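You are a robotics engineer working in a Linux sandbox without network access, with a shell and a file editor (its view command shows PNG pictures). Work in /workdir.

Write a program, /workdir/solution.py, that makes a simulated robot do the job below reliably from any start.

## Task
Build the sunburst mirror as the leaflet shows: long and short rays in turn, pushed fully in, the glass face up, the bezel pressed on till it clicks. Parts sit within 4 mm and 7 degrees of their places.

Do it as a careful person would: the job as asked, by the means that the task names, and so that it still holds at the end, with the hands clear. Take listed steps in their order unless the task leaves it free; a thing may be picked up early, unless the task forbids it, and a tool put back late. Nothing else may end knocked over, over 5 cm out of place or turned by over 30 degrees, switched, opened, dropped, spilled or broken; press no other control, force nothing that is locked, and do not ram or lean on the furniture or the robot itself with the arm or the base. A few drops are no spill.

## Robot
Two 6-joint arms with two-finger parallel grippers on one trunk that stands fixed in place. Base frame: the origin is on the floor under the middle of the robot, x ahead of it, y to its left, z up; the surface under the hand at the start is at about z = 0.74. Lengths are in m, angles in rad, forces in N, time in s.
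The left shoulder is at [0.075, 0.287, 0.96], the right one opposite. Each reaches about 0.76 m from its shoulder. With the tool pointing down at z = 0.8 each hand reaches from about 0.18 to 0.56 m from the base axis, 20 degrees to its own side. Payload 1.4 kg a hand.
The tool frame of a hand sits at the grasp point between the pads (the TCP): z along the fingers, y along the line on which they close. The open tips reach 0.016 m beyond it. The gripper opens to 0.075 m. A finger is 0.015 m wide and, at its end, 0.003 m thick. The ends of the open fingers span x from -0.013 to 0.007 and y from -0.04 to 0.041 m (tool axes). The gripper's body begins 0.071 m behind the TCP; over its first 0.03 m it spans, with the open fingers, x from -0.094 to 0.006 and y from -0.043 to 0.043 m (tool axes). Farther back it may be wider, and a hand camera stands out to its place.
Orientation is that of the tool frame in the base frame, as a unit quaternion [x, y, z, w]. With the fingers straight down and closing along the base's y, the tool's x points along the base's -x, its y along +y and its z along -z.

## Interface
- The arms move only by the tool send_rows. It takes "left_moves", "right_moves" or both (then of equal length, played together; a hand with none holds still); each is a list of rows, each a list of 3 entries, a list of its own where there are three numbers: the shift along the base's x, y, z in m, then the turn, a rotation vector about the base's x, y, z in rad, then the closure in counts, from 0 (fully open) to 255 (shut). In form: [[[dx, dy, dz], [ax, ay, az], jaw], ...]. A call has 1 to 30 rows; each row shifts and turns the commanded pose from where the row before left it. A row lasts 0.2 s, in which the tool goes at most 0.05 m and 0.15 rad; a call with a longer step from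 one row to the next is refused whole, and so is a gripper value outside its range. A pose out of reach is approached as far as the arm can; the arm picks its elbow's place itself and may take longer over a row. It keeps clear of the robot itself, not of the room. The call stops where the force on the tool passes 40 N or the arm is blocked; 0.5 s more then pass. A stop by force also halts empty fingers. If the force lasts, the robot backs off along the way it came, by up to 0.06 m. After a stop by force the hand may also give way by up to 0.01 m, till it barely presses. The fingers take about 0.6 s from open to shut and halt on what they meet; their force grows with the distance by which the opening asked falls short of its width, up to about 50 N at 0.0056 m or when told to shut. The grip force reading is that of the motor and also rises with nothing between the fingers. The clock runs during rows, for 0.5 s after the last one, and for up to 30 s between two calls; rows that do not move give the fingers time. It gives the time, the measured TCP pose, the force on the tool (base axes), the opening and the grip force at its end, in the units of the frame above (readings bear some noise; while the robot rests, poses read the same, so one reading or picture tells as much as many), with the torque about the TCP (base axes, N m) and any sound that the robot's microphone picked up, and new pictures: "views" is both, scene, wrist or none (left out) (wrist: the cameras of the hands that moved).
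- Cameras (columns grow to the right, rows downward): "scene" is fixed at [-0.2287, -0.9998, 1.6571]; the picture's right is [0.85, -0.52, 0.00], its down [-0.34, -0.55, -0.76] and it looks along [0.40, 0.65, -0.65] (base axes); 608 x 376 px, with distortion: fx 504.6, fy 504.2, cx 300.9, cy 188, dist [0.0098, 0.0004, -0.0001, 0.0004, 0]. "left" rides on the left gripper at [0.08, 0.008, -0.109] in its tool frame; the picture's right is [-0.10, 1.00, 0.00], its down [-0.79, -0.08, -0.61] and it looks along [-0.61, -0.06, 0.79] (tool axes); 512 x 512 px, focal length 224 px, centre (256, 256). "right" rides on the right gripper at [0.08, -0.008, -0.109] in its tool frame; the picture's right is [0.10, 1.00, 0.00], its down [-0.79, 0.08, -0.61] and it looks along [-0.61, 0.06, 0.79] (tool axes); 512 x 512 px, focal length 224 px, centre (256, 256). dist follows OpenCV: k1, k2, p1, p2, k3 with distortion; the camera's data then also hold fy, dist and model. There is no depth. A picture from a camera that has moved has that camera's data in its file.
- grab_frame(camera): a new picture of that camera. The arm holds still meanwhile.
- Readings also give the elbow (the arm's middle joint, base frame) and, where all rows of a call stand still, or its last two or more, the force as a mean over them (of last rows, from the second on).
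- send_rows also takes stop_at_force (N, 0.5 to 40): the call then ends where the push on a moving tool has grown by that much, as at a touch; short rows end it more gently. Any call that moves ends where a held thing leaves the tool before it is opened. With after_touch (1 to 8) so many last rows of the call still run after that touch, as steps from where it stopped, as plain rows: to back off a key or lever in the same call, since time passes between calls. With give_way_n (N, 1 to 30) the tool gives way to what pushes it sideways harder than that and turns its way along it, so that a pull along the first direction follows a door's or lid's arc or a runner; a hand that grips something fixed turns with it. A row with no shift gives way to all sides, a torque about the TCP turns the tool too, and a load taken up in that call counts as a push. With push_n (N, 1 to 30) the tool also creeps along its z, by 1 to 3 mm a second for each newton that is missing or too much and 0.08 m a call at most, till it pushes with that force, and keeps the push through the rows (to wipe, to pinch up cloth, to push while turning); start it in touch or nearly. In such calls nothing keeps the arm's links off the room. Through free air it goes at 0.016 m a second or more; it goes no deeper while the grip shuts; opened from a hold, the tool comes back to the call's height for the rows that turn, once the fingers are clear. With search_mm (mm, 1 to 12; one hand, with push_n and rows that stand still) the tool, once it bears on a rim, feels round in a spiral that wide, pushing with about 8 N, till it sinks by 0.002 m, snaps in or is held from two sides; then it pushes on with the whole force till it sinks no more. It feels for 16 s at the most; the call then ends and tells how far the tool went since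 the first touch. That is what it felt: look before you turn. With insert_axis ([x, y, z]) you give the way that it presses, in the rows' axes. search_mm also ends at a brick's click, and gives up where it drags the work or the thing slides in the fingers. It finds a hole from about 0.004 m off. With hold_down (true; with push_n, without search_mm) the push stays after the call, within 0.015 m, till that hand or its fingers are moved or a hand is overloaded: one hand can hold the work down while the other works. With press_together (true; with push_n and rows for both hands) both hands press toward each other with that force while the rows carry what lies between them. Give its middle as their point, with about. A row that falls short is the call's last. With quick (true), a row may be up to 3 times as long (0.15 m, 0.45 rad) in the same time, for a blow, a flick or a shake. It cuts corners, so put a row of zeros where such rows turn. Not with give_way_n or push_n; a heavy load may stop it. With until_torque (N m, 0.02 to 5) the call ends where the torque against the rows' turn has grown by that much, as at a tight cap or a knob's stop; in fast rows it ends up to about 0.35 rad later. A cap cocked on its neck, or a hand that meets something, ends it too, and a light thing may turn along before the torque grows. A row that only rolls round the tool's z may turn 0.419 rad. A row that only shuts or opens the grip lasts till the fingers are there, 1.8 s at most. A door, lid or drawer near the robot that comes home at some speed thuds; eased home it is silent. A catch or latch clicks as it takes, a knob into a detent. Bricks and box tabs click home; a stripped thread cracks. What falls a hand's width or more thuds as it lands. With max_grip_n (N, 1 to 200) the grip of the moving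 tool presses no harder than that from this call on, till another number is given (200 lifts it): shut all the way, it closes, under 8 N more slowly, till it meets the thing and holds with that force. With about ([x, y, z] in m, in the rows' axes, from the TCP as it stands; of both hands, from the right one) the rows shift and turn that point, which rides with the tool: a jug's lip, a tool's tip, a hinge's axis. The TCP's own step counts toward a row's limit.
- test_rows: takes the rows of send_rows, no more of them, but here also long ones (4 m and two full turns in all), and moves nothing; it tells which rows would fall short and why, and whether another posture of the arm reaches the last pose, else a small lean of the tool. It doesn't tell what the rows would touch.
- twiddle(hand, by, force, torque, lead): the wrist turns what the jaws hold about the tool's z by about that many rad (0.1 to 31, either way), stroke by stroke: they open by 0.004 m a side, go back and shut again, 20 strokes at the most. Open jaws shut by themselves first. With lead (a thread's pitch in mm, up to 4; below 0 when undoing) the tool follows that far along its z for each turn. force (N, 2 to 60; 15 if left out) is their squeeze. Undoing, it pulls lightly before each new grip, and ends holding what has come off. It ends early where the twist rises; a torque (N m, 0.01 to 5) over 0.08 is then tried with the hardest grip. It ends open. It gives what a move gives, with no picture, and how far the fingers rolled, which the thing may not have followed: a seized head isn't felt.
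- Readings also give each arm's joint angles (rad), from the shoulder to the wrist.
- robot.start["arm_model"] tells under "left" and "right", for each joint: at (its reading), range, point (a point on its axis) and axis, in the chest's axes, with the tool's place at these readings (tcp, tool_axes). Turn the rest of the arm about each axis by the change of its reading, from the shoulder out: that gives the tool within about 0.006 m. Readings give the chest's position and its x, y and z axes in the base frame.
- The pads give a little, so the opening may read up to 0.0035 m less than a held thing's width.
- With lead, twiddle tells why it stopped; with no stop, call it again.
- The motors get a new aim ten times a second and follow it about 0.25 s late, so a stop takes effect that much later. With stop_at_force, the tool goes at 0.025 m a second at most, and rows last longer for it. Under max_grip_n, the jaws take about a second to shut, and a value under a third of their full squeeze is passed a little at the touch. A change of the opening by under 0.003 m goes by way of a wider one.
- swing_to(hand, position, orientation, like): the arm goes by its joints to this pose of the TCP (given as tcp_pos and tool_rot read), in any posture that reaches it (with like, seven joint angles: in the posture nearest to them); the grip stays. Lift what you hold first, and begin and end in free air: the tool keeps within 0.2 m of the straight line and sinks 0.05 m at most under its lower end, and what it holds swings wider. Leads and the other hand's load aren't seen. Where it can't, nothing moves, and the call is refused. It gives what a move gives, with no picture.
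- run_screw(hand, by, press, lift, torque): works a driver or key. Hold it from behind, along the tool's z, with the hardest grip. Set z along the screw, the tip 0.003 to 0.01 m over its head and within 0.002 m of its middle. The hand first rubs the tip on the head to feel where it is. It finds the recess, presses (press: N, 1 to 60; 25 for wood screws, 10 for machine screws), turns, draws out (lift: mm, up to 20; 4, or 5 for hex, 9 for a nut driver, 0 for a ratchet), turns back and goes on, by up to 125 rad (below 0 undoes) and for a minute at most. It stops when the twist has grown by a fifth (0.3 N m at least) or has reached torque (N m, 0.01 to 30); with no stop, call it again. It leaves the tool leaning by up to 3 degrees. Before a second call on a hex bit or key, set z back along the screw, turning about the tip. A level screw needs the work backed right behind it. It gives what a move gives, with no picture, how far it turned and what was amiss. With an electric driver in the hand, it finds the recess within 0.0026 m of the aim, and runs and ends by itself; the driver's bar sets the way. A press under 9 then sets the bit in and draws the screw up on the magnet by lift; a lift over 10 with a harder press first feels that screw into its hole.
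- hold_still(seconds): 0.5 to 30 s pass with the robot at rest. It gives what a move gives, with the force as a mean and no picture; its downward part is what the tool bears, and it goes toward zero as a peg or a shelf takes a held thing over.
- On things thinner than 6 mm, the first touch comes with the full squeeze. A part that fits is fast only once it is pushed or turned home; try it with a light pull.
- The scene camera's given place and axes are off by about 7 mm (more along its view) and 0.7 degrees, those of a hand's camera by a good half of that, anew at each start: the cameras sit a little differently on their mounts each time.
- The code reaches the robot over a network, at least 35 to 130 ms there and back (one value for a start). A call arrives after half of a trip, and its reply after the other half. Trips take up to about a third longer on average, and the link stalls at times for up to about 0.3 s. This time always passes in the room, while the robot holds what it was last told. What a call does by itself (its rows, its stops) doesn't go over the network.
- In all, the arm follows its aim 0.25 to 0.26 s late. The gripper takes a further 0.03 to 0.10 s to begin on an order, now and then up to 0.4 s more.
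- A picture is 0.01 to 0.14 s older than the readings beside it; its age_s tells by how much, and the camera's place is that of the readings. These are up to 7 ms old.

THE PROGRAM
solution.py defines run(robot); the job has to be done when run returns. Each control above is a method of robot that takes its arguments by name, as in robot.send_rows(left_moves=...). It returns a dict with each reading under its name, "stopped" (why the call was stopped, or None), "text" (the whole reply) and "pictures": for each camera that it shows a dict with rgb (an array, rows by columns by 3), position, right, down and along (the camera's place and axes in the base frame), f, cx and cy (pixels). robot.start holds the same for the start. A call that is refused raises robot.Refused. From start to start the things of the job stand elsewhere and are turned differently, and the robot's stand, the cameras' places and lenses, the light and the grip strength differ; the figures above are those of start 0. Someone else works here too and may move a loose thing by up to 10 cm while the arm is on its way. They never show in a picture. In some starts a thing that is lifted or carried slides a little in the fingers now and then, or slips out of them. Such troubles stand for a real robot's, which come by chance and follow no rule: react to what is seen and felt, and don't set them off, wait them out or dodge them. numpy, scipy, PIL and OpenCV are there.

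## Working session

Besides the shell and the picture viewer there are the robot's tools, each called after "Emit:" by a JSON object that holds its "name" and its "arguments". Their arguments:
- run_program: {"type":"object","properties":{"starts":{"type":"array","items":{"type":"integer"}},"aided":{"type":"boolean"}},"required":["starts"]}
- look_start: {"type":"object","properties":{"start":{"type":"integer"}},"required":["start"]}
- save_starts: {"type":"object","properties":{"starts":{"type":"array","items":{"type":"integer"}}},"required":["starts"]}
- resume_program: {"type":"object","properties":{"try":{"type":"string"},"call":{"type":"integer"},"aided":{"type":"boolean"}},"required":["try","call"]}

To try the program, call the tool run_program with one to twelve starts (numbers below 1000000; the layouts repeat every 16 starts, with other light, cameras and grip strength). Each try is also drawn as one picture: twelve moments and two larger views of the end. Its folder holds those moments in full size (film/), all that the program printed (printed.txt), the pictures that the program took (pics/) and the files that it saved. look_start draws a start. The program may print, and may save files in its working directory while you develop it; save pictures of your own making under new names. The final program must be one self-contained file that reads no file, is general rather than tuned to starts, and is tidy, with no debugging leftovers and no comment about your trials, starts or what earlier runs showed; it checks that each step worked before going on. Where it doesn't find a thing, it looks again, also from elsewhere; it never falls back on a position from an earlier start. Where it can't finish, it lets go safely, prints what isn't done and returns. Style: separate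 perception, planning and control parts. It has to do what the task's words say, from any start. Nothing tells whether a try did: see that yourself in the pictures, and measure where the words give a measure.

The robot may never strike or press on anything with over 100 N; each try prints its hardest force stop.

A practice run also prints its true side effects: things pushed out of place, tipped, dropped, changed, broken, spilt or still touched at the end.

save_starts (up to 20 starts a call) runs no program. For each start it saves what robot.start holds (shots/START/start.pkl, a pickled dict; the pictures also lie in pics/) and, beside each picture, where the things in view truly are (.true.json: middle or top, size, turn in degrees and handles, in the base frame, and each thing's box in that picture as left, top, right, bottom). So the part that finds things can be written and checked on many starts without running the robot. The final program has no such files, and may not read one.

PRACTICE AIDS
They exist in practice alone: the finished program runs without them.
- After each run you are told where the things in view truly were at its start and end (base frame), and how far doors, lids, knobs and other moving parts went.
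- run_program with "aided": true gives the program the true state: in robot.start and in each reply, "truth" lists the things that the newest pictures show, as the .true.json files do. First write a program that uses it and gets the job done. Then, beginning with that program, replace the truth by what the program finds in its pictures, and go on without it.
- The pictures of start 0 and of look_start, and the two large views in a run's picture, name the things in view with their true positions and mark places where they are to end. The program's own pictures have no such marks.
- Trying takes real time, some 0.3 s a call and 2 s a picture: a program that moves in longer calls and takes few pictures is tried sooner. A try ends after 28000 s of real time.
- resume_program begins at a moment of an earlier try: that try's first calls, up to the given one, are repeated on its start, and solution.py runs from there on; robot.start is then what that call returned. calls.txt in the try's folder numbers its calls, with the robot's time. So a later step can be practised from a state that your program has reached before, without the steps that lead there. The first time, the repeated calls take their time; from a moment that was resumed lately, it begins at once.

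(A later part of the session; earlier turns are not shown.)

```bash
cd /workdir; sed -n 170,400p src/p1_perception.py
```

```text
            sides = np.roll(pixels, -1, axis=0) - pixels
            outward = sides[:, ::-1] * (1, -1) / (length(sides)[:, None] + 1e-9)
            travelled = np.r_[0, np.cumsum(np.minimum(length(sides), 300))]
            places = np.interp(np.arange(0, travelled[-1], 2.0), travelled, np.arange(len(travelled)))
            index, share = places.astype(int), places[:, None] % 1
            points.append(corners[index] * (1 - share) + np.roll(corners, -1, axis=0)[index] * share)
            normals.append(outward[index])
            hulls.append((outward, np.sum(outward * pixels, axis=1)))
        points, normals = np.concatenate(points), np.concatenate(normals)
        beyond = self.project(points) + 1.5 * normals
        free = np.all([(beyond @ outward.T - offsets).max(axis=1) > 0 for outward, offsets in hulls], axis=0)
        return points[free], normals[free]

    def edges(self, part, reach):
        """Outline points that have an edge of the part's colour within reach (px), their outward
        directions and the distances to those edges. Also rates how well the part sits."""
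        points, normals = self.outline(part)
        part.shown = part.support = 0.0
        if not len(points):
            return points, normals, np.zeros(0)
        steps = np.arange(-reach - 4, reach + 4.1, 0.5)
        lines = self.project(points)[:, None] + normals[:, None] * steps[:, None]
        inside = sample(self.masks[part.kind].astype(np.float32), lines)
        fall = ndimage.correlate1d(inside, np.r_[np.ones(5), 0, -np.ones(5)] / 5, axis=1)
        best = np.argmax((fall - 0.2 * np.abs(steps) / reach)[:, 8:-8], axis=1)[:, None] + 8
        change = length(np.gradient(sample(self.rgb, lines), axis=1)) ** 2
        near = best + np.arange(-3, 4)
        weights = np.take_along_axis(change, near, 1) + 1e-9
        offsets = np.sum(weights * steps[near], axis=1) / weights.sum(axis=1)
        clear = sample(self.open, lines) > 0.5
        shown = clear[:, len(steps) // 2]
        found = np.take_along_axis((fall > 0.65) & clear, best, 1)[:, 0] & shown
        part.shown = shown.mean()
        part.support = np.sum(found / (1 + (offsets / 1.5) ** 4)) / max(shown.sum(), 10)
        return points[found], normals[found], offsets[found]

    def fit(self, parts, spread=SLIDING, camera_spread=FIXED, reaches=(6, 3, 2)):
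        """Moves the parts (in their own axes) and the camera (in base axes), within their
        spreads, until the outlines lie on the edges in the picture."""
        camera, starts = self.camera, [part.pose for part in parts]
        spreads = [spread * (1, 1, 1, 1, 1, part.kind in BLADE) for part in parts]
        scales = np.concatenate([camera_spread, *spreads, [BLUR_SPREAD]])
        total = np.zeros(len(scales))
        for reach in reaches:
            rows, offsets = [np.zeros((0, len(scales)))], [np.zeros(0)]
            for number, part in enumerate(parts, 1):
                points, normals, offset = self.edges(part, reach)
                slope = np.stack([np.sum((self.project(points + 1e-5 * axis) - self.project(points)) * normals, axis=1)
                                  for axis in np.eye(3)], axis=1) / 1e-5
                row = np.zeros((len(points), len(scales)))
                row[:, :6] = -np.c_[slope, np.cross(points - self.camera[:3, 3], slope)]
                axes, lever = part.pose[:3, :3], points - part.pose[:3, 3]
                row[:, 6 * number:6 * number + 6] = np.c_[slope @ axes, np.cross(lever, slope) @ axes]
                row[:, -1] = part.kind in BLADE
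                rows.append(row * scales)
                offsets.append(offset)
            rows, offsets = np.concatenate(rows), np.concatenate(offsets)
            step = np.zeros(len(scales))
            for tolerance in reach * np.array([1, 0.5, 0.25, 0.25]):
                weighted = rows.T / (1 + ((offsets - rows @ step) / tolerance) ** 2)
                step = np.linalg.solve(weighted @ rows + np.eye(len(scales)), weighted @ offsets - total)
            total += step
            twists = (total * scales)[:-1].reshape(-1, 6)
            self.camera = twisted(camera, twists[0])
            for part, start, twist in zip(parts, starts, twists[1:]):
                part.pose = start @ pose(twist[:3], twist[3:])
        for part in parts:
            self.edges(part, 3)

    def on_table(self, part):
        """The share of the part's surroundings that shows bare table."""
        points, normals = self.outline(part)
        around = self.project(points) + 4 * normals
        shown = sample(self.open, around)
        return np.sum(shown * sample(self.masks["table"].astype(np.float32), around)) / max(shown.sum(), 1)

    def without(self, parts):
        """The same view with these parts blanked out."""
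        view = copy(self)
        for part in parts:
            view.open = view.open * ~self.silhouette(part, 2)
        return view

    def lacks(self, part):
        """Whether the picture shows the whole place of a part, and nothing of its colour there."""
        place = self.silhouette(part, 6)
        return place.any() and self.open[place].min() > 0 and self.masks[part.kind][place].mean() < 0.03

    def bare(self, parts):
        """The one stretch of the picture that shows nothing but the table and these parts."""
        calm = self.masks["table"] & (ndimage.gaussian_gradient_magnitude(np.log(self.light), 0.8) < 0.025)
        for part in parts:
            calm |= self.silhouette(part, 6)
        patches, _ = ndimage.label(ndimage.binary_opening(calm & (self.open > 0), iterations=2))
        largest = patches == np.argmax(np.bincount(patches.ravel(), minlength=2)[1:]) + 1
        return cv2.morphologyEx(largest.astype(np.float32), cv2.MORPH_CLOSE, np.ones((13, 13))) * self.open


def _blobs(view, kind):
    """The rim pixels of each patch of a part's colour."""
    mask = (view.masks[kind] & (view.open > 0)).astype(np.uint8)
    mask = cv2.morphologyEx(mask, cv2.MORPH_OPEN, np.ones((3, 3) if kind in BLADE else (5, 5)))
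    contours, _ = cv2.findContours(mask, cv2.RETR_EXTERNAL, cv2.CHAIN_APPROX_NONE)
    return [contour[:, 0].astype(float) for contour in contours if len(contour) > 30]


def _ray_guesses(view, kind, rim):
    points = view.ground(rim, RAY_THICKNESS / 2)
    axes = np.linalg.eigh(np.cov(points.T))[1][:, ::-1]
    spans = points @ axes
    middle, size = axes @ (spans.max(axis=0) + spans.min(axis=0)) / 2, np.ptp(spans, axis=0)
    if not 0.7 < size[0] / (BLADE[kind] + TENON) < 1.6 or size[1] > 0.055:
        return []
    yaw = np.arctan2(axes[1, 0], axes[0, 0])
    return [Part(kind, Part.lying(kind, middle, yaw + turn).pose, shapes[kind])
            for turn in (0, np.pi) for shapes in (SOLIDS, ON_EDGE)]


def _disc_guesses(view, kind, rim):
    radius, height = SOLIDS[kind][0][:, 0].max(), SOLIDS[kind][0][:, 2].mean()
    rim = rim[sample(cv2.erode(view.open, np.ones((5, 5))), rim) > 0.5]
    points = view.ground(rim, height)
    if len(points) < 30 or not 1.4 < np.ptp(points, axis=0).max() / radius < 3.4:
        return []
    middle = points.mean(axis=0)
    for _ in range(30):
        spokes = points - middle
        misses = length(spokes) - radius
        middle = middle + np.average(spokes * (misses / length(spokes))[:, None], 0, 1 / (1 + (misses / 0.01) ** 2))
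    return [Part.lying(kind, middle)]


def _well_rounded(view, disc):
    """Whether enough of a disc's rim shows to tell where it is."""
    spokes = view.edges(disc, 3)[0][:, :2] - disc.xy
    spokes /= length(spokes)[:, None]
    return len(spokes) > 30 and np.linalg.eigvalsh(spokes.T @ spokes)[0] > 0.09 * len(spokes)


def find_parts(view, least_support=0.75, kinds=tuple(SOLIDS)):
    """The parts that lie on the table in plain view, near enough to be measured."""
    found, eye = [], view.camera[:3, 3]
    for kind in kinds:
        for rim in _blobs(view, kind):
            guesses = (_ray_guesses if kind in BLADE else _disc_guesses)(view, kind, rim)
            if not guesses or length(guesses[0].centre - eye) > np.clip(2.4 * (eye[2] - TABLE_Z), 0.26, 0.52):
                continue
            height = guesses[0].centre[2] - TABLE_Z
            for guess in guesses:
                view.fit([guess], SLIDING + (0, 0, 0.002, 0, 0, 0), reaches=(8, 4, 2) if kind in BLADE else (16, 8, 4, 2))
            part = max(guesses, key=lambda guess: guess.support + 0.2 * (guess.solids is SOLIDS[kind]))
            if part.support > least_support and part.shown > (0.9 if kind in BLADE else 0.5) and view.on_table(part) > 0.45:
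                part.pose = Part.lying(kind, view.ground(view.project(part.centre[None]), height)[0], part.yaw).pose
                found.append(part)
    return found


def levelling(height, tilt):
    """The spread for a camera whose height and tilt are to be found from what lies on the table."""
    return np.array([0, 0, height, tilt, tilt, 0])


def level_roughly(view):
    """Levels the view of an arm whose errors are not yet known, and returns the parts in it."""
    view.fit(find_parts(view, 0.4), SLIDING, levelling(0.02, 0.06), (8, 6, 4, 2))
    found = find_parts(view)
    view.fit(found, SLIDING, levelling(0.01, 0.03))
    return found


def find_mount(pictures, mount, tint):
    """The camera's true pose in the hand, from the outline of the open fingers."""
    even = [picture["rgb"] * (150 / np.percentile(picture["rgb"][:230], 75)) for picture in pictures]
    view = View(dict(pictures[0], rgb=np.max(even, axis=0)), np.eye(4), mount, tint, FULL_OPENING)
    view.open[:] = 0
    view.open[200:335] = 1
    fingers = Part("fingers", np.eye(4), finger_solids(FULL_OPENING))
    view.fit([fingers], FIXED, np.repeat([0.008, 0.008], 3), reaches=(24, 16, 10, 6, 3, 2, 2))
    if fingers.support < 0.5:
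        raise Failure("a camera does not show its fingers")
    return view.camera


HUB_ANGLES = np.arange(720) * np.pi / 360


def _round_the_hub(view, hub, radii, heights):
    """The pixels of circles about the hub's axis."""
    circles = [np.c_[radius * heading(HUB_ANGLES).T, np.full(len(HUB_ANGLES), z)] for radius, z in np.broadcast(radii, heights)]
    return view.project(transform(hub.pose, circles))


def _peak(scores):
    """The angle and height of the highest of these scores, one for each step of HUB_ANGLES."""
    best = np.argmax(scores)
    before, at, after = scores.take([best - 1, best, best + 1], mode="wrap")
    return (best + 0.5 * (before - after) / min(before - 2 * at + after, -1e-9)) * HUB_ANGLES[1], at


def socket_turn(view, hub):
    """How far the dark sockets in the hub's side are turned from its pose, and how plain they are."""
    eye = transform(inverse(hub.pose), view.camera[:3, 3])
    facing = (eye[:2] @ heading(HUB_ANGLES) - HUB_RADIUS) / length(eye)
    pixels = _round_the_hub(view, hub, HUB_RADIUS, SOCKET_Z + np.array([-0.002, 0, 0.002]))
    shade = np.log(sample(view.light, pixels).mean(axis=0) + 0.03)
    wood = sample(view.open, pixels).min(axis=0) * (facing > 0.2) * (shade < -0.6)
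    rise = ndimage.gaussian_filter1d(shade, 1.5, order=1, mode="wrap") * ndimage.minimum_filter1d(wood, 9, mode="wrap")
    half = round(SOCKET_WIDTH / 2 / HUB_RADIUS / HUB_ANGLES[1])
    both_walls = np.sqrt(np.maximum(np.roll(rise, -half), 0) * np.maximum(-np.roll(rise, half), 0))
    turn, plainness = _peak((both_walls * facing).reshape(SOCKETS, -1).sum(axis=0))
    return wrap(turn, SOCKET_STEP), plainness


class Grain:
    """The stripes of the wood on the hub's top. They tell its turn where no socket shows."""

    RADII = np.r_[0.012:0.025:0.002, 0.039:0.0615:0.001]

    def __init__(self):
        self.stripes = np.zeros((len(self.RADII), len(HUB_ANGLES)))
        self.seen = np.zeros_like(self.stripes)

    @staticmethod
    def _tones(view, pixels):
        return np.log(np.maximum(sample(view.rgb, pixels) @ (1, 0, -0.5), 0.02))

    def _read(self, view, hub):
        pixels = _round_the_hub(view, hub, self.RADII, HUB_TOP)
        tones = self._tones(view, pixels)
        woods = sample(view.masks["hub"] * view.open, pixels)
        stripes, seen = [], []
```

```bash
cd /workdir; cat src/p2_planning.py src/p3_control.py
```

```text
# ======================================================================================
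# Planning
# ======================================================================================

HOVER = 0.055  # height of the fingertips between two places
TRUNK_FRONT, TRUNK_TOP = 0.16, -0.085  # the plate that bears the arms, from the chest
FEED_ANGLE = np.radians(62)  # from here, on its own side, an arm feeds a ray by its first joint alone

OPENING = {"long": 0.03, "short": 0.03, "hub": FULL_OPENING, "mirror": FULL_OPENING, "bezel": 0.044}
GRIP_WIDTH = {"long": 0.016, "short": 0.016, "hub": 0.064, "mirror": 0.0565, "bezel": 0.021}
RAY_GRIP = pose((0.018, 0, -0.004))

# Stances of the left hand: x, y, height, yaw and forward lean in degrees.
REST = (0.27, 0.36, 0.17, 0, 0)
SURVEY = [(0.28, 0.14, 0.18, -15, 0), (0.39, 0.10, 0.17, -25, 20), (0.38, 0.16, 0.15, -95, 5),
          (0.39, 0.38, 0.17, 10, 20), (0.37, 0.36, 0.16, 85, 5), REST]
SEARCH = [(0.31, 0.44, 0.14, 55, 0), (0.41, 0.44, 0.13, 40, 10), (0.42, 0.26, 0.12, -5, 20),
          (0.41, 0.10, 0.12, -45, 10), (0.32, 0.08, 0.14, -75, 0), (0.29, 0.26, 0.14, -60, 0), (0.3, 0.26, 0.14, 70, 0)]


def stance(sign, x, y, height, yaw, lean):
    return level_pose((x, sign * y), height, sign * np.radians(yaw)) @ pose(turn=(0, -np.radians(lean), 0))


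def backed_off(hand, distance):
    return hand @ pose((0, 0, distance))


def poised(hand):
    """The pose from which a hand looks at the place that it is about to reach."""
    upward = hand[2, :3] * (1, 0, 1)
    return hand @ pose(HOVER * upward / length(upward))


def shortfall(value, wanted, scale):
    """A cost that grows as a value falls below what is wanted."""
    return (np.maximum(wanted - value, 0) / scale) ** 2


def resemblance(hands, others):
    """How much each of these hand poses is like the others."""
    scale = np.repeat((0.04, 0.35), 3)
    return sum(np.exp(-np.sum((twist_between(other, hands) / scale) ** 2, axis=-1)) for other in others)


def _grasps(kind):
    """The ways to hold a part, as hand poses in its frame, and how much each is to be avoided."""
    turns = [pose(turn=(0, 0, angle)) for angle in np.arange(24) * np.pi / 12]
    if kind in BLADE:
        upright = [(pose((shift, 0, 0)) @ RAY_GRIP @ turns[half], 20 * abs(shift) + half / 40)
                   for shift in (0, -0.009, 0.007, 0.02) for half in (0, 12) if shift < 0.3 * BLADE[kind]]
    elif kind == "bezel":
        wall = (BEZEL_RADIUS + BEZEL_BORE) / 2
        upright = [(turn @ pose((-0.004, sign * wall, 0.016)), 0) for turn in turns for sign in (1, -1)]
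    else:
        upright = [(raised(turn, HUB_TOP - 0.003 if kind == "hub" else 0.005), 0) for turn in turns]
    leans = product(np.radians([0, 12, -12, 24, -24, -35]), np.radians([0, 10, -10, 20, -20, 30, -30] if kind in BLADE else [0]))
    hands, costs = [], []
    for (hand, cost), (pitch, roll) in product(upright, leans):
        if np.hypot(pitch, roll) < np.radians(40):
            hands.append(hand @ pose((0, 0, 0.002 * abs(pitch) + 0.004 * abs(roll)), (roll, 0, 0)) @ pose(turn=(0, pitch, 0)))
            costs.append(cost + abs(pitch) * (1 if kind in BLADE else 4) + 3 * abs(roll) + 8 * roll ** 2)
    return np.array(hands), np.array(costs)


GRASPS = {kind: _grasps(kind) for kind in SOLIDS}


def hand_points(opening):
    """Points on the fingers, the gripper's body and the camera."""
    points = [*product((-0.006, 0.044, 0.094), (-0.043, 0, 0.043), (0.087, 0.16)),
              *product((-0.1, -0.06), (-0.03, 0.03), (0.105, 0.16))]
    for z in (0, 0.008, 0.016, 0.028, 0.045, 0.062):
        near, far, thickness = (np.interp(z, FINGER[:, 0], column) for column in FINGER[:, 1:].T)
        points += product((near, (near + far) / 2, far), np.outer((1, -1), (opening / 2, opening / 2 + thickness)).flat, [z])
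    return np.array(points)


WRIST_POINTS = np.array([WRIST_IN_HAND + (*0.05 * heading(angle), z) for angle in np.arange(6) for z in (0.2, 0.29)])


def distance_to(discs, points):
    """The distance from each point to the nearest of the posts that stand on these discs."""
    least = np.ones(points.shape[:-1])
    for x, y, top, radius in discs:
        aside = np.hypot(points[..., 0] - x, points[..., 1] - y) - radius
        least = np.minimum(least, aside if points.shape[-1] == 2 else np.maximum(aside, points[..., 2] - top))
    return least


def straight_path(chain, start, hand, speed, pivot, corners):
    """Joint goals, one per row, that take the hand to a pose. Seen from above, the pivot goes
    straight; seen from the side, so does the lowest of the corners. Both ride on the hand."""
    end, room = chain.solve(hand)
    if room < -0.04:
        raise Failure(f"an arm cannot reach {hand[:3, 3].round(3).tolist()}")
    distance = max(length(hand[:3, 3] - chain.forward(start)[:3, 3]), 0.2 * np.abs(end - start)[3:].max())
    blend = np.linspace(start, end, int(distance / (speed * ROW_SECONDS)) + 2)
    hands = chain.forward(blend)
    places = np.c_[transform(hands, [pivot])[:, 0, :2], transform(hands, corners)[..., 2].min(axis=1)]
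    hands[:, :3, 3] += np.linspace(places[0], places[-1], len(places)) - places
    path, room = chain.solve(hands)
    return np.where(room[:, None] > -0.08, path, blend)[1:]


def motion_of(jacobian, hand, held):
    """How a frame that rides on the hand shifts and turns with each joint."""
    lever = (hand @ held - hand)[:3, 3]
    return np.r_[jacobian[:3] + np.cross(jacobian[3:].T, lever).T, jacobian[3:]]


def trimming_step(motion, miss, scatter):
    """The small joint step that best makes up for a miss. Every joint that moves adds its
    scatter, so as few as will do are used."""
    best, least = np.zeros(6), miss @ miss
    for moving in np.array(list(product((0, 1), repeat=6)))[1:]:
        step = np.linalg.lstsq(motion * moving, miss, rcond=None)[0] * moving
        left = np.sum((miss - motion @ step) ** 2) + np.sum((motion * moving * scatter) ** 2)
        if left < least and np.all(np.abs(step) >= moving * np.maximum(scatter, 0.002)):
            best, least = step, left
    return best


def feeling_paths(height):
    """Two stretches of places for a tenon's end, in the frame of its socket. It wags in a little
    too low and rises, the more so the harder it presses, since the wrist gives way downwards."""
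    steps = np.arange(27)
    rise = np.interp(steps, (0, 1, 5, 12, 26), (0, 0.0003, 0.0005, 0.002, 0.0052))
    return np.split(np.c_[0.001 - 0.0007 * steps, np.resize((0, 0.0007, 0, -0.0007), 27), height + rise], [13])


@dataclass
class Move:
    side: str
    grasp: np.ndarray
    target: np.ndarray
    cost: float


class Planner:
    """Chooses arms, grasps, places and routes."""

    def __init__(self, scene, chains, chest):
        self.scene, self.chains = scene, chains
        self.trunk = np.array([chest[0] + TRUNK_FRONT, chest[2] + TRUNK_TOP])
        self.spot = None
        self.misses = []  # hand poses at which a grasp went wrong

    def choose_spot(self):
        """Finds where between the arms there is room to build the sunburst."""
        space, places = self.scene.space, np.outer(np.arange(0.3, 0.46, 0.005), (1, 0))
        cost = (shortfall(space.clearance(places), 0.18, 0.01) + shortfall(places[:, 0] - space.front, 0.15, 0.03)
                + ((places[:, 0] - 0.36) / 0.05) ** 2)
        self.spot = places[np.argmin(cost)]

    def _obstacles(self, spared):
        return [disc for part in self.scene.parts() if part not in spared for disc in part.footprint()]

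    def hand_cost(self, side, hands, opening, spared=()):
        """How awkward these poses are for a hand that may touch the spared parts; infinite if out of reach."""
        chain, space = self.chains[side], self.scene.space
        angles, room = chain.solve(hands)
        fine = room > 0
        cost = np.full(len(hands), np.inf)
        if fine.any():
            room = np.minimum(room[fine], chain.solve(raised(hands[fine], HOVER))[1])
            points = transform(hands[fine], hand_points(opening))
            xy, height = points[..., :2], points[..., 2] - TABLE_Z
            to_trunk = (points[..., ::2] - self.trunk).max(axis=-1).min(axis=-1)
            to_overhang = np.where(np.abs(height - space.OVERHEAD) < 0.022, space.clearance(xy, True), 1).min(axis=-1)
            to_clutter = (space.clearance(xy) + 0.3 * np.maximum(height - 0.06, 0)).min(axis=-1)
            to_wall = space.before_wall(transform(hands[fine], WRIST_POINTS + (0, 0, HOVER))).min(axis=-1)
            cost[fine] = (shortfall(distance_to(self._obstacles(spared), points).min(axis=-1), 0.008, 0.003)
                          + shortfall(to_clutter, 0.025, 0.015)
                          + shortfall(to_overhang, 0.02, 0.03) + shortfall(to_trunk, 0.03, 0.01)
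                          + shortfall(room, 0.12, 0.1) + 0.05 * angles[fine, 5] ** 2
                          + shortfall(to_wall, 0.03, 0.015)
                          + np.where((room > 0) & (to_trunk > 0.005) & (to_wall > 0), 0, np.inf))
        return cost

    def best_pose(self, hands, opening, spared=(), sides=tuple(SIDES), bias=0):
        """The arm and the one of these hand poses that suit each other best."""
        costs = np.array([self.hand_cost(side, np.array(hands), opening, spared) + bias for side in sides])
        if not np.isfinite(costs.min()):
            raise Failure("no arm reaches the hub")
        side, index = np.unravel_index(np.argmin(costs), costs.shape)
        return sides[side], hands[index]

    def move(self, part, offers):
        """The best way to take a part to one of the poses on offer: for each arm, poses and their costs."""
        grasps, awkward = GRASPS[part.kind]
        opening, assembly = OPENING[part.kind], self.scene.assembly()
        best = Move(None, None, None, np.inf)
        for side, (targets, costs) in offers.items():
            hands = part.pose @ grasps
            taking = awkward + resemblance(hands, self.misses) + self.hand_cost(side, hands, opening, assembly if part.kind == "hub" else [part])
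            chosen = np.argsort(taking)[:min(600 // len(targets), np.isfinite(taking).sum())]
            if len(chosen):
                ends = (np.array(targets)[:, None] @ grasps[chosen]).reshape(-1, 4, 4)
                putting = self.hand_cost(side, ends, opening, [part, *assembly]).reshape(len(targets), -1)
                total = taking[chosen] + putting + np.array(costs)[:, None]
                target, grasp = np.unravel_index(np.argmin(total), total.shape)
                if total.min() < best.cost:
                    best = Move(side, grasps[chosen[grasp]], targets[target], total.min())
        return best

    def parking_move(self, part):
        return self.move(part, dict.fromkeys(SIDES, self.parking(part)))

    def feeding_move(self, ray, favoured):
        """The best way to take a ray to the lane of one of the arms."""
        return self.move(ray, {side: ([lane(level_pose(self.spot, 0, sign * FEED_ANGLE) @ socket_in_hub(0))],
                                      [0.5 * (side != favoured)]) for side, sign in SIDES.items()})

    def next_ray(self, rays, side):
        """The ray that lies handiest for an arm."""
        return min(rays, key=lambda ray: length(ray.xy - self.spot - (0, 0.2 * SIDES[side]))
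                   + 0.2 * sum(length(miss[:2, 3] - ray.xy) < 0.04 for miss in self.misses))

    def _work_area(self):
        """Discs that cover the sunburst, the lanes for feeding it and the hub's way there."""
        sweep = HUB_RADIUS + BLADE["long"] + 0.008
        area = [(*self.spot, 0, sweep)] + [(*self.spot + 0.14 * heading(sign * FEED_ANGLE), 0, 0.045) for sign in (1, -1)]
        width = sweep if self.scene.fitted else HUB_RADIUS + 0.004
        if length(self.scene.hub.xy - self.spot) > 0.03:
            area += [(*place, 0, width) for place in np.linspace(self.scene.hub.xy, self.spot, 8)]
        return area

    def in_the_way(self):
        """The loose parts in the work area, the outermost first."""
        area = self._work_area()
        gaps = {part: np.min(distance_to(area, part.footprint()[:, :2]) - part.footprint()[:, 3]) for part in self.scene.loose}
        return sorted((part for part in gaps if gaps[part] < 0.006), key=gaps.get, reverse=True)

    def parking(self, part):
        """Free poses for a part outside the work area, with their costs."""
        space = self.scene.space
        places = np.mgrid[space.front + 0.04:0.56:0.02, -0.56:0.56:0.02].reshape(2, -1).T
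        yaws = part.yaw + np.radians([0, 45, -45, 90, -90] if part.kind in BLADE else [0, 60, -60])
        poses = np.repeat([Part.lying(part.kind, np.zeros(2), yaw).pose for yaw in yaws], len(places), axis=0)
        places = np.tile(places, (len(yaws), 1))
        poses[:, :2, 3] += places
        discs = part.footprint(poses)
        xy, radius = discs[..., :2], discs[0, 0, 3]
        reach = np.min([length(places - chain.shoulder) for chain in self.chains.values()], axis=0)
        cost = (shortfall(distance_to(self._obstacles([part]) + self._work_area(), xy).min(axis=1) - radius, 0.026, 0.007)
                + shortfall(space.clearance(xy, True).min(axis=1) - radius, 0.03, 0.015)
                + shortfall(xy[..., 0].min(axis=1) - radius - space.front, 0.04, 0.015)
                + shortfall(0.44, reach, 0.04) + shortfall(places[:, 0], 0.29, 0.04) + 4 * length(places - part.xy))
        best = np.argsort(cost)[:40]
        return poses[best], cost[best]

    def next_socket(self, kind, side):
        """The empty socket for this kind of ray that is nearest to an arm's lane, and the turn to there."""
        turns = {number: wrap(SIDES[side] * FEED_ANGLE - yaw_of(self.scene.socket(number)))
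                 for number in range(SOCKETS) if ray_kind(number) == kind and number not in self.scene.fitted}
        number = min(turns, key=lambda number: abs(turns[number]))
        return number, turns[number]

    def overlook(self, side, mount, points, earlier):
        """The hand pose, unlike the earlier ones, from which a camera above the hub sees most of these points."""
        hands = np.array([viewpoint(self.scene.hub.xy, azimuth, aside, 0.23, lean, mount) for azimuth in np.arange(-2.6, 2.7, 0.2)
                          for aside, lean in product((-0.03, 0.01, 0.05), (0, -0.12, -0.24, -0.36))])
        local = transform(inverse(hands @ mount), points)
        across, down = np.abs(local[..., 0] / local[..., 2]), local[..., 1] / local[..., 2]
        past_fingers = down < np.interp(across, (0.35, 0.6), (-0.2, 0.3))
        shown = np.sum(past_fingers & (across < 1.05) & (down > -1.05), axis=1)
        return self.best_pose(hands, FULL_OPENING, sides=[side], bias=4 * resemblance(hands, earlier) - 0.5 * shown)[1]

    def way_out(self, part):
        """The shift that takes a barely lifted part from under anything that may overhang it."""
        shifts = np.array([size * heading(angle) for size in (0, 0.02, 0.04, 0.06) for angle in np.arange(16) * np.pi / 8])
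        discs = part.footprint()
        xy, radius = discs[:, :2] + shifts[:, None], discs[0, 3]
        tall = [disc for disc in self._obstacles([part]) if disc[2] > TABLE_Z + RAY_THICKNESS + 0.001]
        cost = (shortfall(self.scene.space.clearance(xy, True).min(axis=1) - radius, 0.035, 0.015)
                + shortfall(distance_to(tall, xy).min(axis=1) - radius, 0.006, 0.002) + 10 * length(shifts))
        return shifts[np.argmin(cost)]

    @property
    def hover(self):
        """The height at which a hand passes over all parts."""
        return HOVER + 0.03 * ("bezel" in self.scene.fitted)

    def route(self, start, goal):
        """Poses that lead from one place above the table to another, higher where clutter is near."""
        line = np.linspace(start[:2, 3], goal[:2, 3], 20)
        cluttered = length(line[0] - line[-1]) > 0.06 and self.scene.space.clearance(line, True)[4:-4].min() < 0.04
        level = TABLE_Z + (0.1 if cluttered else self.hover)
        return [raised(hand, level - hand[2, 3]) for hand in (start, goal) if hand[2, 3] < level - 0.015] + [goal]


def lane(socket):
    """Where a ray lies on the table, ready for this socket."""
    return socket @ pose((TENON + 0.012, 0, RAY_THICKNESS / 2 - SOCKET_Z))


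def viewpoint(target, azimuth, aside, height, lean, mount):
    """The hand pose whose camera is so far before and above a place on the table."""
    return level_pose(target - aside * heading(azimuth), height, azimuth) @ pose(turn=(0, -lean, 0)) @ pose(-mount[:3, 3])


# ======================================================================================
# Control
# ======================================================================================

class Friction:
    """How far each motor's aim has to lead its joint: a bias that drifts, plus the drag against
    the way it moves. A Kalman filter follows both from where the joints come to rest."""

    SCATTER = np.array([0.001, 0.003, 0.003, 0.005, 0.003, 0.003])
    DRIFT = np.diag([0.0006, 0.0001]) ** 2

    def __init__(self):
        self.terms = np.array([[0, -0.0045, -0.004, 0, 0, 0], [0.01, 0.018, 0.014, 0.0105, 0.014, 0.014]]).T
        self.doubts = np.tile(np.diag([0.004, 0.003]) ** 2, (6, 1, 1))

    def lead(self, angles, direction):
        load = np.array([0, 0.014 * np.sin(angles[1]), 0, 0, 0, 0])
        return self.terms[:, 0] + direction * (self.terms[:, 1] + load)

    def learn(self, miss, direction, telling):
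        self.doubts += self.DRIFT
        for joint in np.flatnonzero(telling):
            seen = np.array([1, direction[joint]])
            gain = self.doubts[joint] @ seen / (seen @ self.doubts[joint] @ seen + self.SCATTER[joint] ** 2)
            self.terms[joint] += gain * np.clip(miss[joint], -0.008, 0.008)
            self.doubts[joint] -= np.outer(gain, seen @ self.doubts[joint])


class Arm:
    """Drives the soft, sticky joints of one arm, and works its gripper and its camera."""

    WRIST_LAG = np.array([0, 0, 0, 0.09, 0.09, 0.09]) / ROW_SECONDS
    STIFFNESS = np.array([80.0, 80.0, 80.0, 10.0, 10.0, 10.0])
    PLAY = np.array([0.006, 0.002, 0, 0.003, 0.004, 0.004])
    LEAST_STEP, LONG_STEP, GREATEST_LEAD = 0.002, 0.015, 0.06

    def __init__(self, robot, side):
        self.robot, self.side, self.sign = robot, side, SIDES[side]
        self.chain, self.friction = Chain(robot.start, side), Friction()
        self.aim = self.angles = self.chain.zero
        self.opening, self.heard = FULL_OPENING, ""
        self.offset = np.zeros(6)  # from where the joints put the hand to where the last picture did
        self.held, self.in_hand = None, None
        picture = robot.start["pictures"][side]
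        axes = Rotation.from_matrix(np.transpose([picture["right"], picture["down"], picture["along"]]))
        self.mount, self.tint = inverse(self.chain.hand) @ pose(picture["position"], axes.as_rotvec()), None
        self._read(robot.start)

    @property
    def hand(self):
        return twisted(self.chain.forward(self.angles), self.offset)

    def _read(self, reply):
        self.reply = reply
        motors = np.array(reply[self.side + "_joint angles"])[Chain.JOINTS]
        self.angles = np.clip(self.angles, motors - self.PLAY / 2, motors + self.PLAY / 2)
        self.width = reply[self.side + "_grip_width"]
        self.heard += str(reply.get("heard", ""))
        if self.held:
            self.held.pose = self.hand @ self.in_hand

    def _tool(self, angles):
        return self.chain.nominal(angles)[0] @ inverse(HAND_IN_TOOL)

    def _send(self, aims, **options):
        """Sends the motors through these aims, one row each unless a step is too long."""
        jaw = float(np.clip(255 * (1 - self.opening / FULL_OPENING), 0, 255))
        rows = []
        for aim in np.clip(aims, self.chain.low + 0.04, self.chain.high - 0.04):
            step = twist_between(self._tool(self.aim), self._tool(aim))
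            count = int(max(length(step[:3]) / 0.049, length(step[3:]) / 0.148)) + 1
            rows += [[(step[:3] / count).tolist(), (step[3:] / count).tolist(), jaw]] * count
            self.aim = aim
        for first in range(0, len(rows), 30):
            reply = self.robot.send_rows(**{self.side + "_moves": rows[first:first + 30]}, **options)
            self._read(reply)
            if reply["stopped"] or any("out of reach" in key for key in reply):
                arrived = first + 30 >= len(rows) and np.abs(self.aim - self.angles).max() < self.GREATEST_LEAD
                self._rest_here()
                if reply["stopped"] or not arrived:
                    raise Failure(f"the {self.side} arm stopped: {reply['stopped'] or 'out of reach'}")
        return reply

    def _rest_here(self):
        """A stop leaves the aim unknown; this sets it to where the arm is."""
        self.aim = np.clip(self.angles, self.chain.low + 0.05, self.chain.high - 0.05)
        self.friction = Friction()
        tool = self._tool(self.aim)
        with suppress(self.robot.Refused):
            self._read(self.robot.swing_to(hand=self.side, position=tool[:3, 3].tolist(),
                                           orientation=Rotation.from_matrix(tool[:3, :3]).as_quat().tolist(),
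                                           like=self.reply[self.side + "_joint angles"]))

    def follow(self, path, force=(0, 0, 0), free=False):
        """Moves through joint goals, one per row, pushing with this force (N) at the fingertips.
        Only moves that end in free air teach the friction."""
        aims, direction, turned_at = [], np.zeros(6), self.angles
        for goal, coming in zip([self.angles, *path], [*path, path[-1]]):
            turned_at = np.where(direction * (coming - goal) < 0, goal, turned_at)
            direction = np.clip(direction + (coming - goal) / self.LEAST_STEP, -1, 1)
            pushing = self.chain.jacobian(goal)[:3].T @ force / self.STIFFNESS
            aims.append(goal + self.WRIST_LAG * (coming - goal) + self.friction.lead(goal, direction) + pushing)
        self.angles = turned_at
        self._send(aims + aims[-1:] * 2)
        miss = path[-1] - self.angles
        telling = ((path[-1] - turned_at) * direction > self.LONG_STEP) | (miss * np.trunc(direction) > 0.003)
        self.friction.learn(miss, direction, free & telling)

    def move(self, *hands, speed=0.16, pivot=WRIST_IN_HAND, force=(0, 0, 0), free=True):
        """Takes the hand along straight lines through these poses, with a short halt at each."""
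        path = [self.angles]
        corners = transform(self.in_hand, np.concatenate(self.held.solids)) if self.held else np.zeros((1, 3))
        for hand in hands:
            leg = straight_path(self.chain, path[-1], twisted(hand, -self.offset), speed, pivot, corners)
            path += [*leg, leg[-1]]
        self.follow(path[1:], force, free)

    def trim(self, held, goal, tolerance):
        """Brings a frame that rides on the hand within a tolerance, in the goal's axes, of that goal.
        Returns whether that took a move."""
        weights = np.kron(np.eye(2), goal[:3, :3].T) / np.array(tolerance)[:, None]
        for moves in range(3):
            miss = weights @ twist_between(self.hand @ held, goal)
            motion = weights @ motion_of(self.chain.jacobian(self.angles), self.hand, held)
            step = trimming_step(motion, miss, Friction.SCATTER)
            if np.abs(miss).max() < 1 or not step.any():
                return moves > 0
            self.follow([self.angles + step / 2, self.angles + step], free=True)
        return True

    def feel(self, held, places):
        """Leads a point that rides on the hand through nearby places by the three joints that stick least."""
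        motion = motion_of(self.chain.jacobian(self.angles), self.hand, held)[:3] * (1, 0, 0, 0, 1, 1)
        self.follow(self.angles + (places - (self.hand @ held)[:3, 3]) @ np.linalg.pinv(motion).T)

    def set_jaws(self, opening):
        self.opening = min(opening, FULL_OPENING)
        self._send([self.aim] * 2)

    def picture(self):
        return self._send([self.aim], views="wrist")["pictures"][self.side]

    def view(self):
        picture = self.picture()
        return View(picture, self.hand, self.mount, self.tint, self.width)

    def adopt(self, hand):
        """Takes the hand to be at this pose, whatever the joints say."""
        self.offset = twist_between(self.chain.forward(self.angles), hand)
        self._read(self.reply)
```

```bash
cd /workdir; sed -n 1,260p src/p4_job.py
```

```text
class Hands:
    """What the two arms can do with the parts. One works at a time while the other rests aside."""

    def __init__(self, robot):
        self.arms = {side: Arm(robot, side) for side in SIDES}
        self.arm = self.arms["left"]
        self.scene = Scene()
        chains = {side: arm.chain for side, arm in self.arms.items()}
        self.planner = Planner(self.scene, chains, robot.start["chest position"])
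        self.view = None

    def use(self, side):
        if side != self.arm.side:
            self.rest()
            self.arm = self.arms[side]
        return self.arm

    def heard_click(self):
        return any(sound in arm.heard for arm in self.arms.values() for sound in ("snap", "click"))

    def rest(self):
        self.travel(stance(self.arm.sign, *REST))

    def rise(self):
        """Takes the hand, with what it holds, up and clear of the parts."""
        arm, hand = self.arm, self.arm.hand
        base = arm.held.pose[2, 3] if arm.held else hand[2, 3]
        lack = TABLE_Z + self.planner.hover - base
        if lack > 0.015 and not arm.held:
            arm.move(backed_off(hand, lack), speed=0.07)
        elif lack > 0.015:
            low, shift = raised(hand, 0.017), self.planner.way_out(arm.held) * (base < TABLE_Z + 0.015)
            way = [low, pose((*shift, 0)) @ low] if shift.any() else []
            arm.move(*way, pose((*shift, lack)) @ hand, speed=0.07)

    def travel(self, goal, opening=None):
        self.rise()
        self.arm.opening = self.arm.opening if opening is None else opening
        self.arm.move(*self.planner.route(self.arm.hand, goal))

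    def look(self, afresh=True):
        """Brings the hand, what it holds and the scene up to date, and returns the parts in view.
        After a small move it can build on the last look instead of starting afresh."""
        arm = self.arm
        if afresh:
            arm.adopt(arm.chain.forward(arm.angles))
        view = self.view = arm.view()
        seen = self.scene.observe(view, levelling(0.002, 0.006 if afresh else 0.002), arm.held)
        arm.adopt(view.hand)
        if arm.held:
            self._check_grip()
            view = view.without([self.scene.hub] if arm.held.pose[2, 3] < TABLE_Z + 0.018 else [])
            view.edges(arm.held, 3)
            if afresh or arm.held.support < 0.55:
                view.fit([arm.held], SLIPPING, reaches=(12, 6, 3, 2))
                arm.in_hand = inverse(view.hand) @ arm.held.pose
        return seen

    def find(self, part, afresh=True):
        if part not in self.look(afresh):
            self.scene.doubt(part)
            raise Failure(f"the {NAMES[part.kind]} is not where it was")

    def line_up(self, point, goal, tolerance):
        """Looks and trims until a frame on the held part is at a pose in the hub's frame."""
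        for _ in range(3):
            self.find(self.scene.hub, afresh=False)
            if not self.arm.trim(self.arm.in_hand @ point, self.scene.hub.pose @ goal, tolerance):
                return

    def _check_grip(self):
        kind = self.arm.held.kind
        if not -0.003 < self.arm.width - GRIP_WIDTH[kind] < 0.006:
            raise Failure(f"the {NAMES[kind]} is not in the fingers as it should be")

    def reach(self, part, grasp):
        """Brings the open fingers round a part."""
        for _ in range(3):
            expected = part.pose @ grasp
            self.travel(poised(expected), max(OPENING[part.kind], 0.05))
            self.find(part)
            change = twist_between(expected, part.pose @ grasp)
            if length(change[3:]) > 0.4 or length(change[:3]) > 0.03:
                break
            if length(change[:3]) < 0.015:
                self.arm.opening = OPENING[part.kind]
                self.arm.move(backed_off(part.pose @ grasp, 0.024), speed=0.08)
                self.arm.trim(np.eye(4), backed_off(part.pose @ grasp, 0.024), (0.003, 0.002, 0.006, 0.04, 0.04, 0.04))
                self.arm.move(part.pose @ grasp, speed=0.035, free=False)
                return
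        raise Failure(f"the {NAMES[part.kind]} has moved")

    def grip(self, part):
        arm = self.arm
        arm.set_jaws(0)
        arm.held, arm.in_hand = part, inverse(arm.hand) @ part.pose
        part.solids = SOLIDS[part.kind]
        self._check_grip()

    def release(self, gap=0.012):
        self.arm.held = None
        self.arm.set_jaws(self.arm.width + gap)

    def take(self, part, move):
        if move.side is None:
            raise Failure(f"no arm can move the {NAMES[part.kind]}")
        self.use(move.side)
        self.planner.misses.append(part.pose @ move.grasp)
        self.reach(part, move.grasp)
        self.grip(part)
        self.planner.misses.pop()

    def carry_over(self, target):
        """Takes the held part to above a pose and looks at both."""
        self.travel(raised(target, TABLE_Z + HOVER - target[2, 3]) @ inverse(self.arm.in_hand))
        return self.look()

    def set_down(self, target):
        arm, part = self.arm, self.arm.held
        hand = target @ inverse(arm.in_hand)
        arm.move(raised(hand, np.clip(arm.hand[2, 3] - hand[2, 3], 0.004, 0.024)), speed=0.08)
        arm.move(raised(hand, -0.002), speed=0.025, free=False)
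        self.release()
        part.pose = Part.lying(part.kind, part.xy, part.yaw).pose

    def park(self, part):
        """Moves a part out of the work area."""
        move = self.planner.parking_move(part)
        self.take(part, move)
        self.scene.detach(part)
        self.carry_over(move.target)
        self.set_down(move.target)

    def slide_hub(self, turn, favoured):
        """Slides the hub by its collar to the work spot, turning it on the way."""
        hub = self.scene.hub
        target = level_pose(self.planner.spot, 0, hub.yaw + turn)
        self.take(hub, self.planner.move(hub, {side: ([target], [side != favoured]) for side in SIDES}))
        arm, self.arm.held = self.arm, None
        height = arm.hand[2, 3] - TABLE_Z
        end = target @ inverse(arm.in_hand)
        arm.move(raised(end, TABLE_Z + height - end[2, 3]), speed=0.07, pivot=np.zeros(3), force=(0, 0, 1), free=False)
        reached = arm.hand @ arm.in_hand
        self.scene.place_hub(level_pose(reached[:2, 3], 0, yaw_of(reached)))
        self.release()
        self.rise()
        self.find(hub)

    def lay_aside(self, rolls):
        """Sets the held part down on a free place, rolled about its x as far as the arm can, by one of these angles."""
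        arm, part = self.arm, self.arm.held
        targets, costs = self.planner.parking(part)
        hands = np.concatenate([targets @ pose((0, 0, 0.01 * abs(roll)), (roll, 0, 0)) for roll in rolls]) @ inverse(arm.in_hand)
        costs = np.concatenate([costs - 30 * abs(roll) for roll in rolls])
        hand = self.planner.best_pose(hands, OPENING[part.kind], [part], [arm.side], costs)[1]
        self.travel(raised(hand, HOVER))
        self.set_down(hand @ arm.in_hand)

    def let_go(self):
        """Leaves whatever the hand holds on a safe place and draws the hand back.
        A ray that is held on edge is tipped over as it is set down."""
        arm, part = self.arm, self.arm.held
        if part in self.scene.loose and arm.width > 0.006:
            in_socket = part.kind in BLADE and length(part.pose[:2, 3] - self.scene.hub.xy) < HUB_RADIUS + TENON + 0.004
            if part.kind in BLADE and arm.width < RAY_THICKNESS + 0.001 and not in_socket:
                self.lay_aside((0.85, -0.85, 0))
            elif part.pose[2, 3] > TABLE_Z + 0.018:
                self.lay_aside((0,))
            else:
                self.set_down(Part.lying(part.kind, part.xy + 0.028 * in_socket * heading(part.yaw), part.yaw).pose)
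        elif part or arm.opening == 0:
            self.scene.doubt(part)
            self.release()
        self.rise()


# ======================================================================================
# The job
# ======================================================================================

class Builder:
    """The steps of the leaflet."""

    ATTEMPTS = 7
    HOME, NEARLY_HOME = 0.0012, 0.003
    FEELING_HEIGHTS = [(-0.0009, -0.0015), (-0.0009, 0.0002), (-0.002, 0.001)]

    def __init__(self, robot):
        self.hands = Hands(robot)
        self.scene, self.planner = self.hands.scene, self.hands.planner
        self.start_pictures = robot.start["pictures"]
        self.given_up = 0  # how many parts the last search left unfound
        self.clicked = self.checked = False

    def build(self):
        self.survey()
        self.persist(self.study_hub)
        self.fit_rays()
        self.persist(self.fit_mirror)
        self.persist(self.fit_bezel)
        self.home_rays((0.002, 0.0025, 0.003))

    def persist(self, step, *arguments):
        """Repeats a step, after freeing the hand and a fresh look, until it works."""
        for attempt in range(self.ATTEMPTS):
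            try:
                if attempt:
                    self.recover()
                return step(*arguments)
            except Failure:
                if attempt == self.ATTEMPTS - 1:
                    raise

    def recover(self):
        hands = self.hands
        hands.let_go()
        with suppress(Failure):
            hands.travel(backed_off(hands.arm.hand, max(TABLE_Z + 0.11 - hands.arm.hand[2, 3], 0)), FULL_OPENING)
        hands.look()
        if self.scene.missing() > self.given_up:
            self.look_around()

    def survey(self):
        """Looks over the table with both hands, and learns their errors from the same pictures."""
        shots = []
        for arm in self.hands.arms.values():
            arm.move(stance(arm.sign, *REST))
        for arm in self.hands.arms.values():
            pictures, postures = [], []
            for place in SURVEY:
                arm.move(stance(arm.sign, *place))
                pictures.append(arm.picture())
                postures.append(arm.angles)
            arm.tint = table_tint(pictures)
            arm.mount = find_mount(pictures, arm.mount, arm.tint)
            for picture, angles in zip(pictures + [self.start_pictures[arm.side]], postures + [arm.chain.zero]):
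                view = View(picture, arm.chain.forward(angles), arm.mount, arm.tint, FULL_OPENING)
                shots.append((arm.chain, angles, view, level_roughly(view)))
        calibrate(shots)
        distances = {part: length(part.centre - view.camera[:3, 3]) for *_, view, found in shots for part in found}
        for part in sorted(distances, key=distances.get):
            self.scene.note(part, close=False)
        for *_, view, found in shots:
            self.scene.space.add(view, found)
        self.planner.choose_spot()

    def look_around(self):
        """Looks from one place after another until no part is missing."""
        hands = self.hands
        sides = sorted(SIDES, key=lambda side: side != hands.arm.side)
        for side, place in [*product(sides, SEARCH), *product(sides[::-1], SURVEY)]:
            hands.travel(stance(hands.use(side).sign, *place), FULL_OPENING)
            seen = hands.look()
            self.scene.space.add(hands.view, seen)
            if not self.scene.missing():
                break
        self.given_up = self.scene.missing()
```

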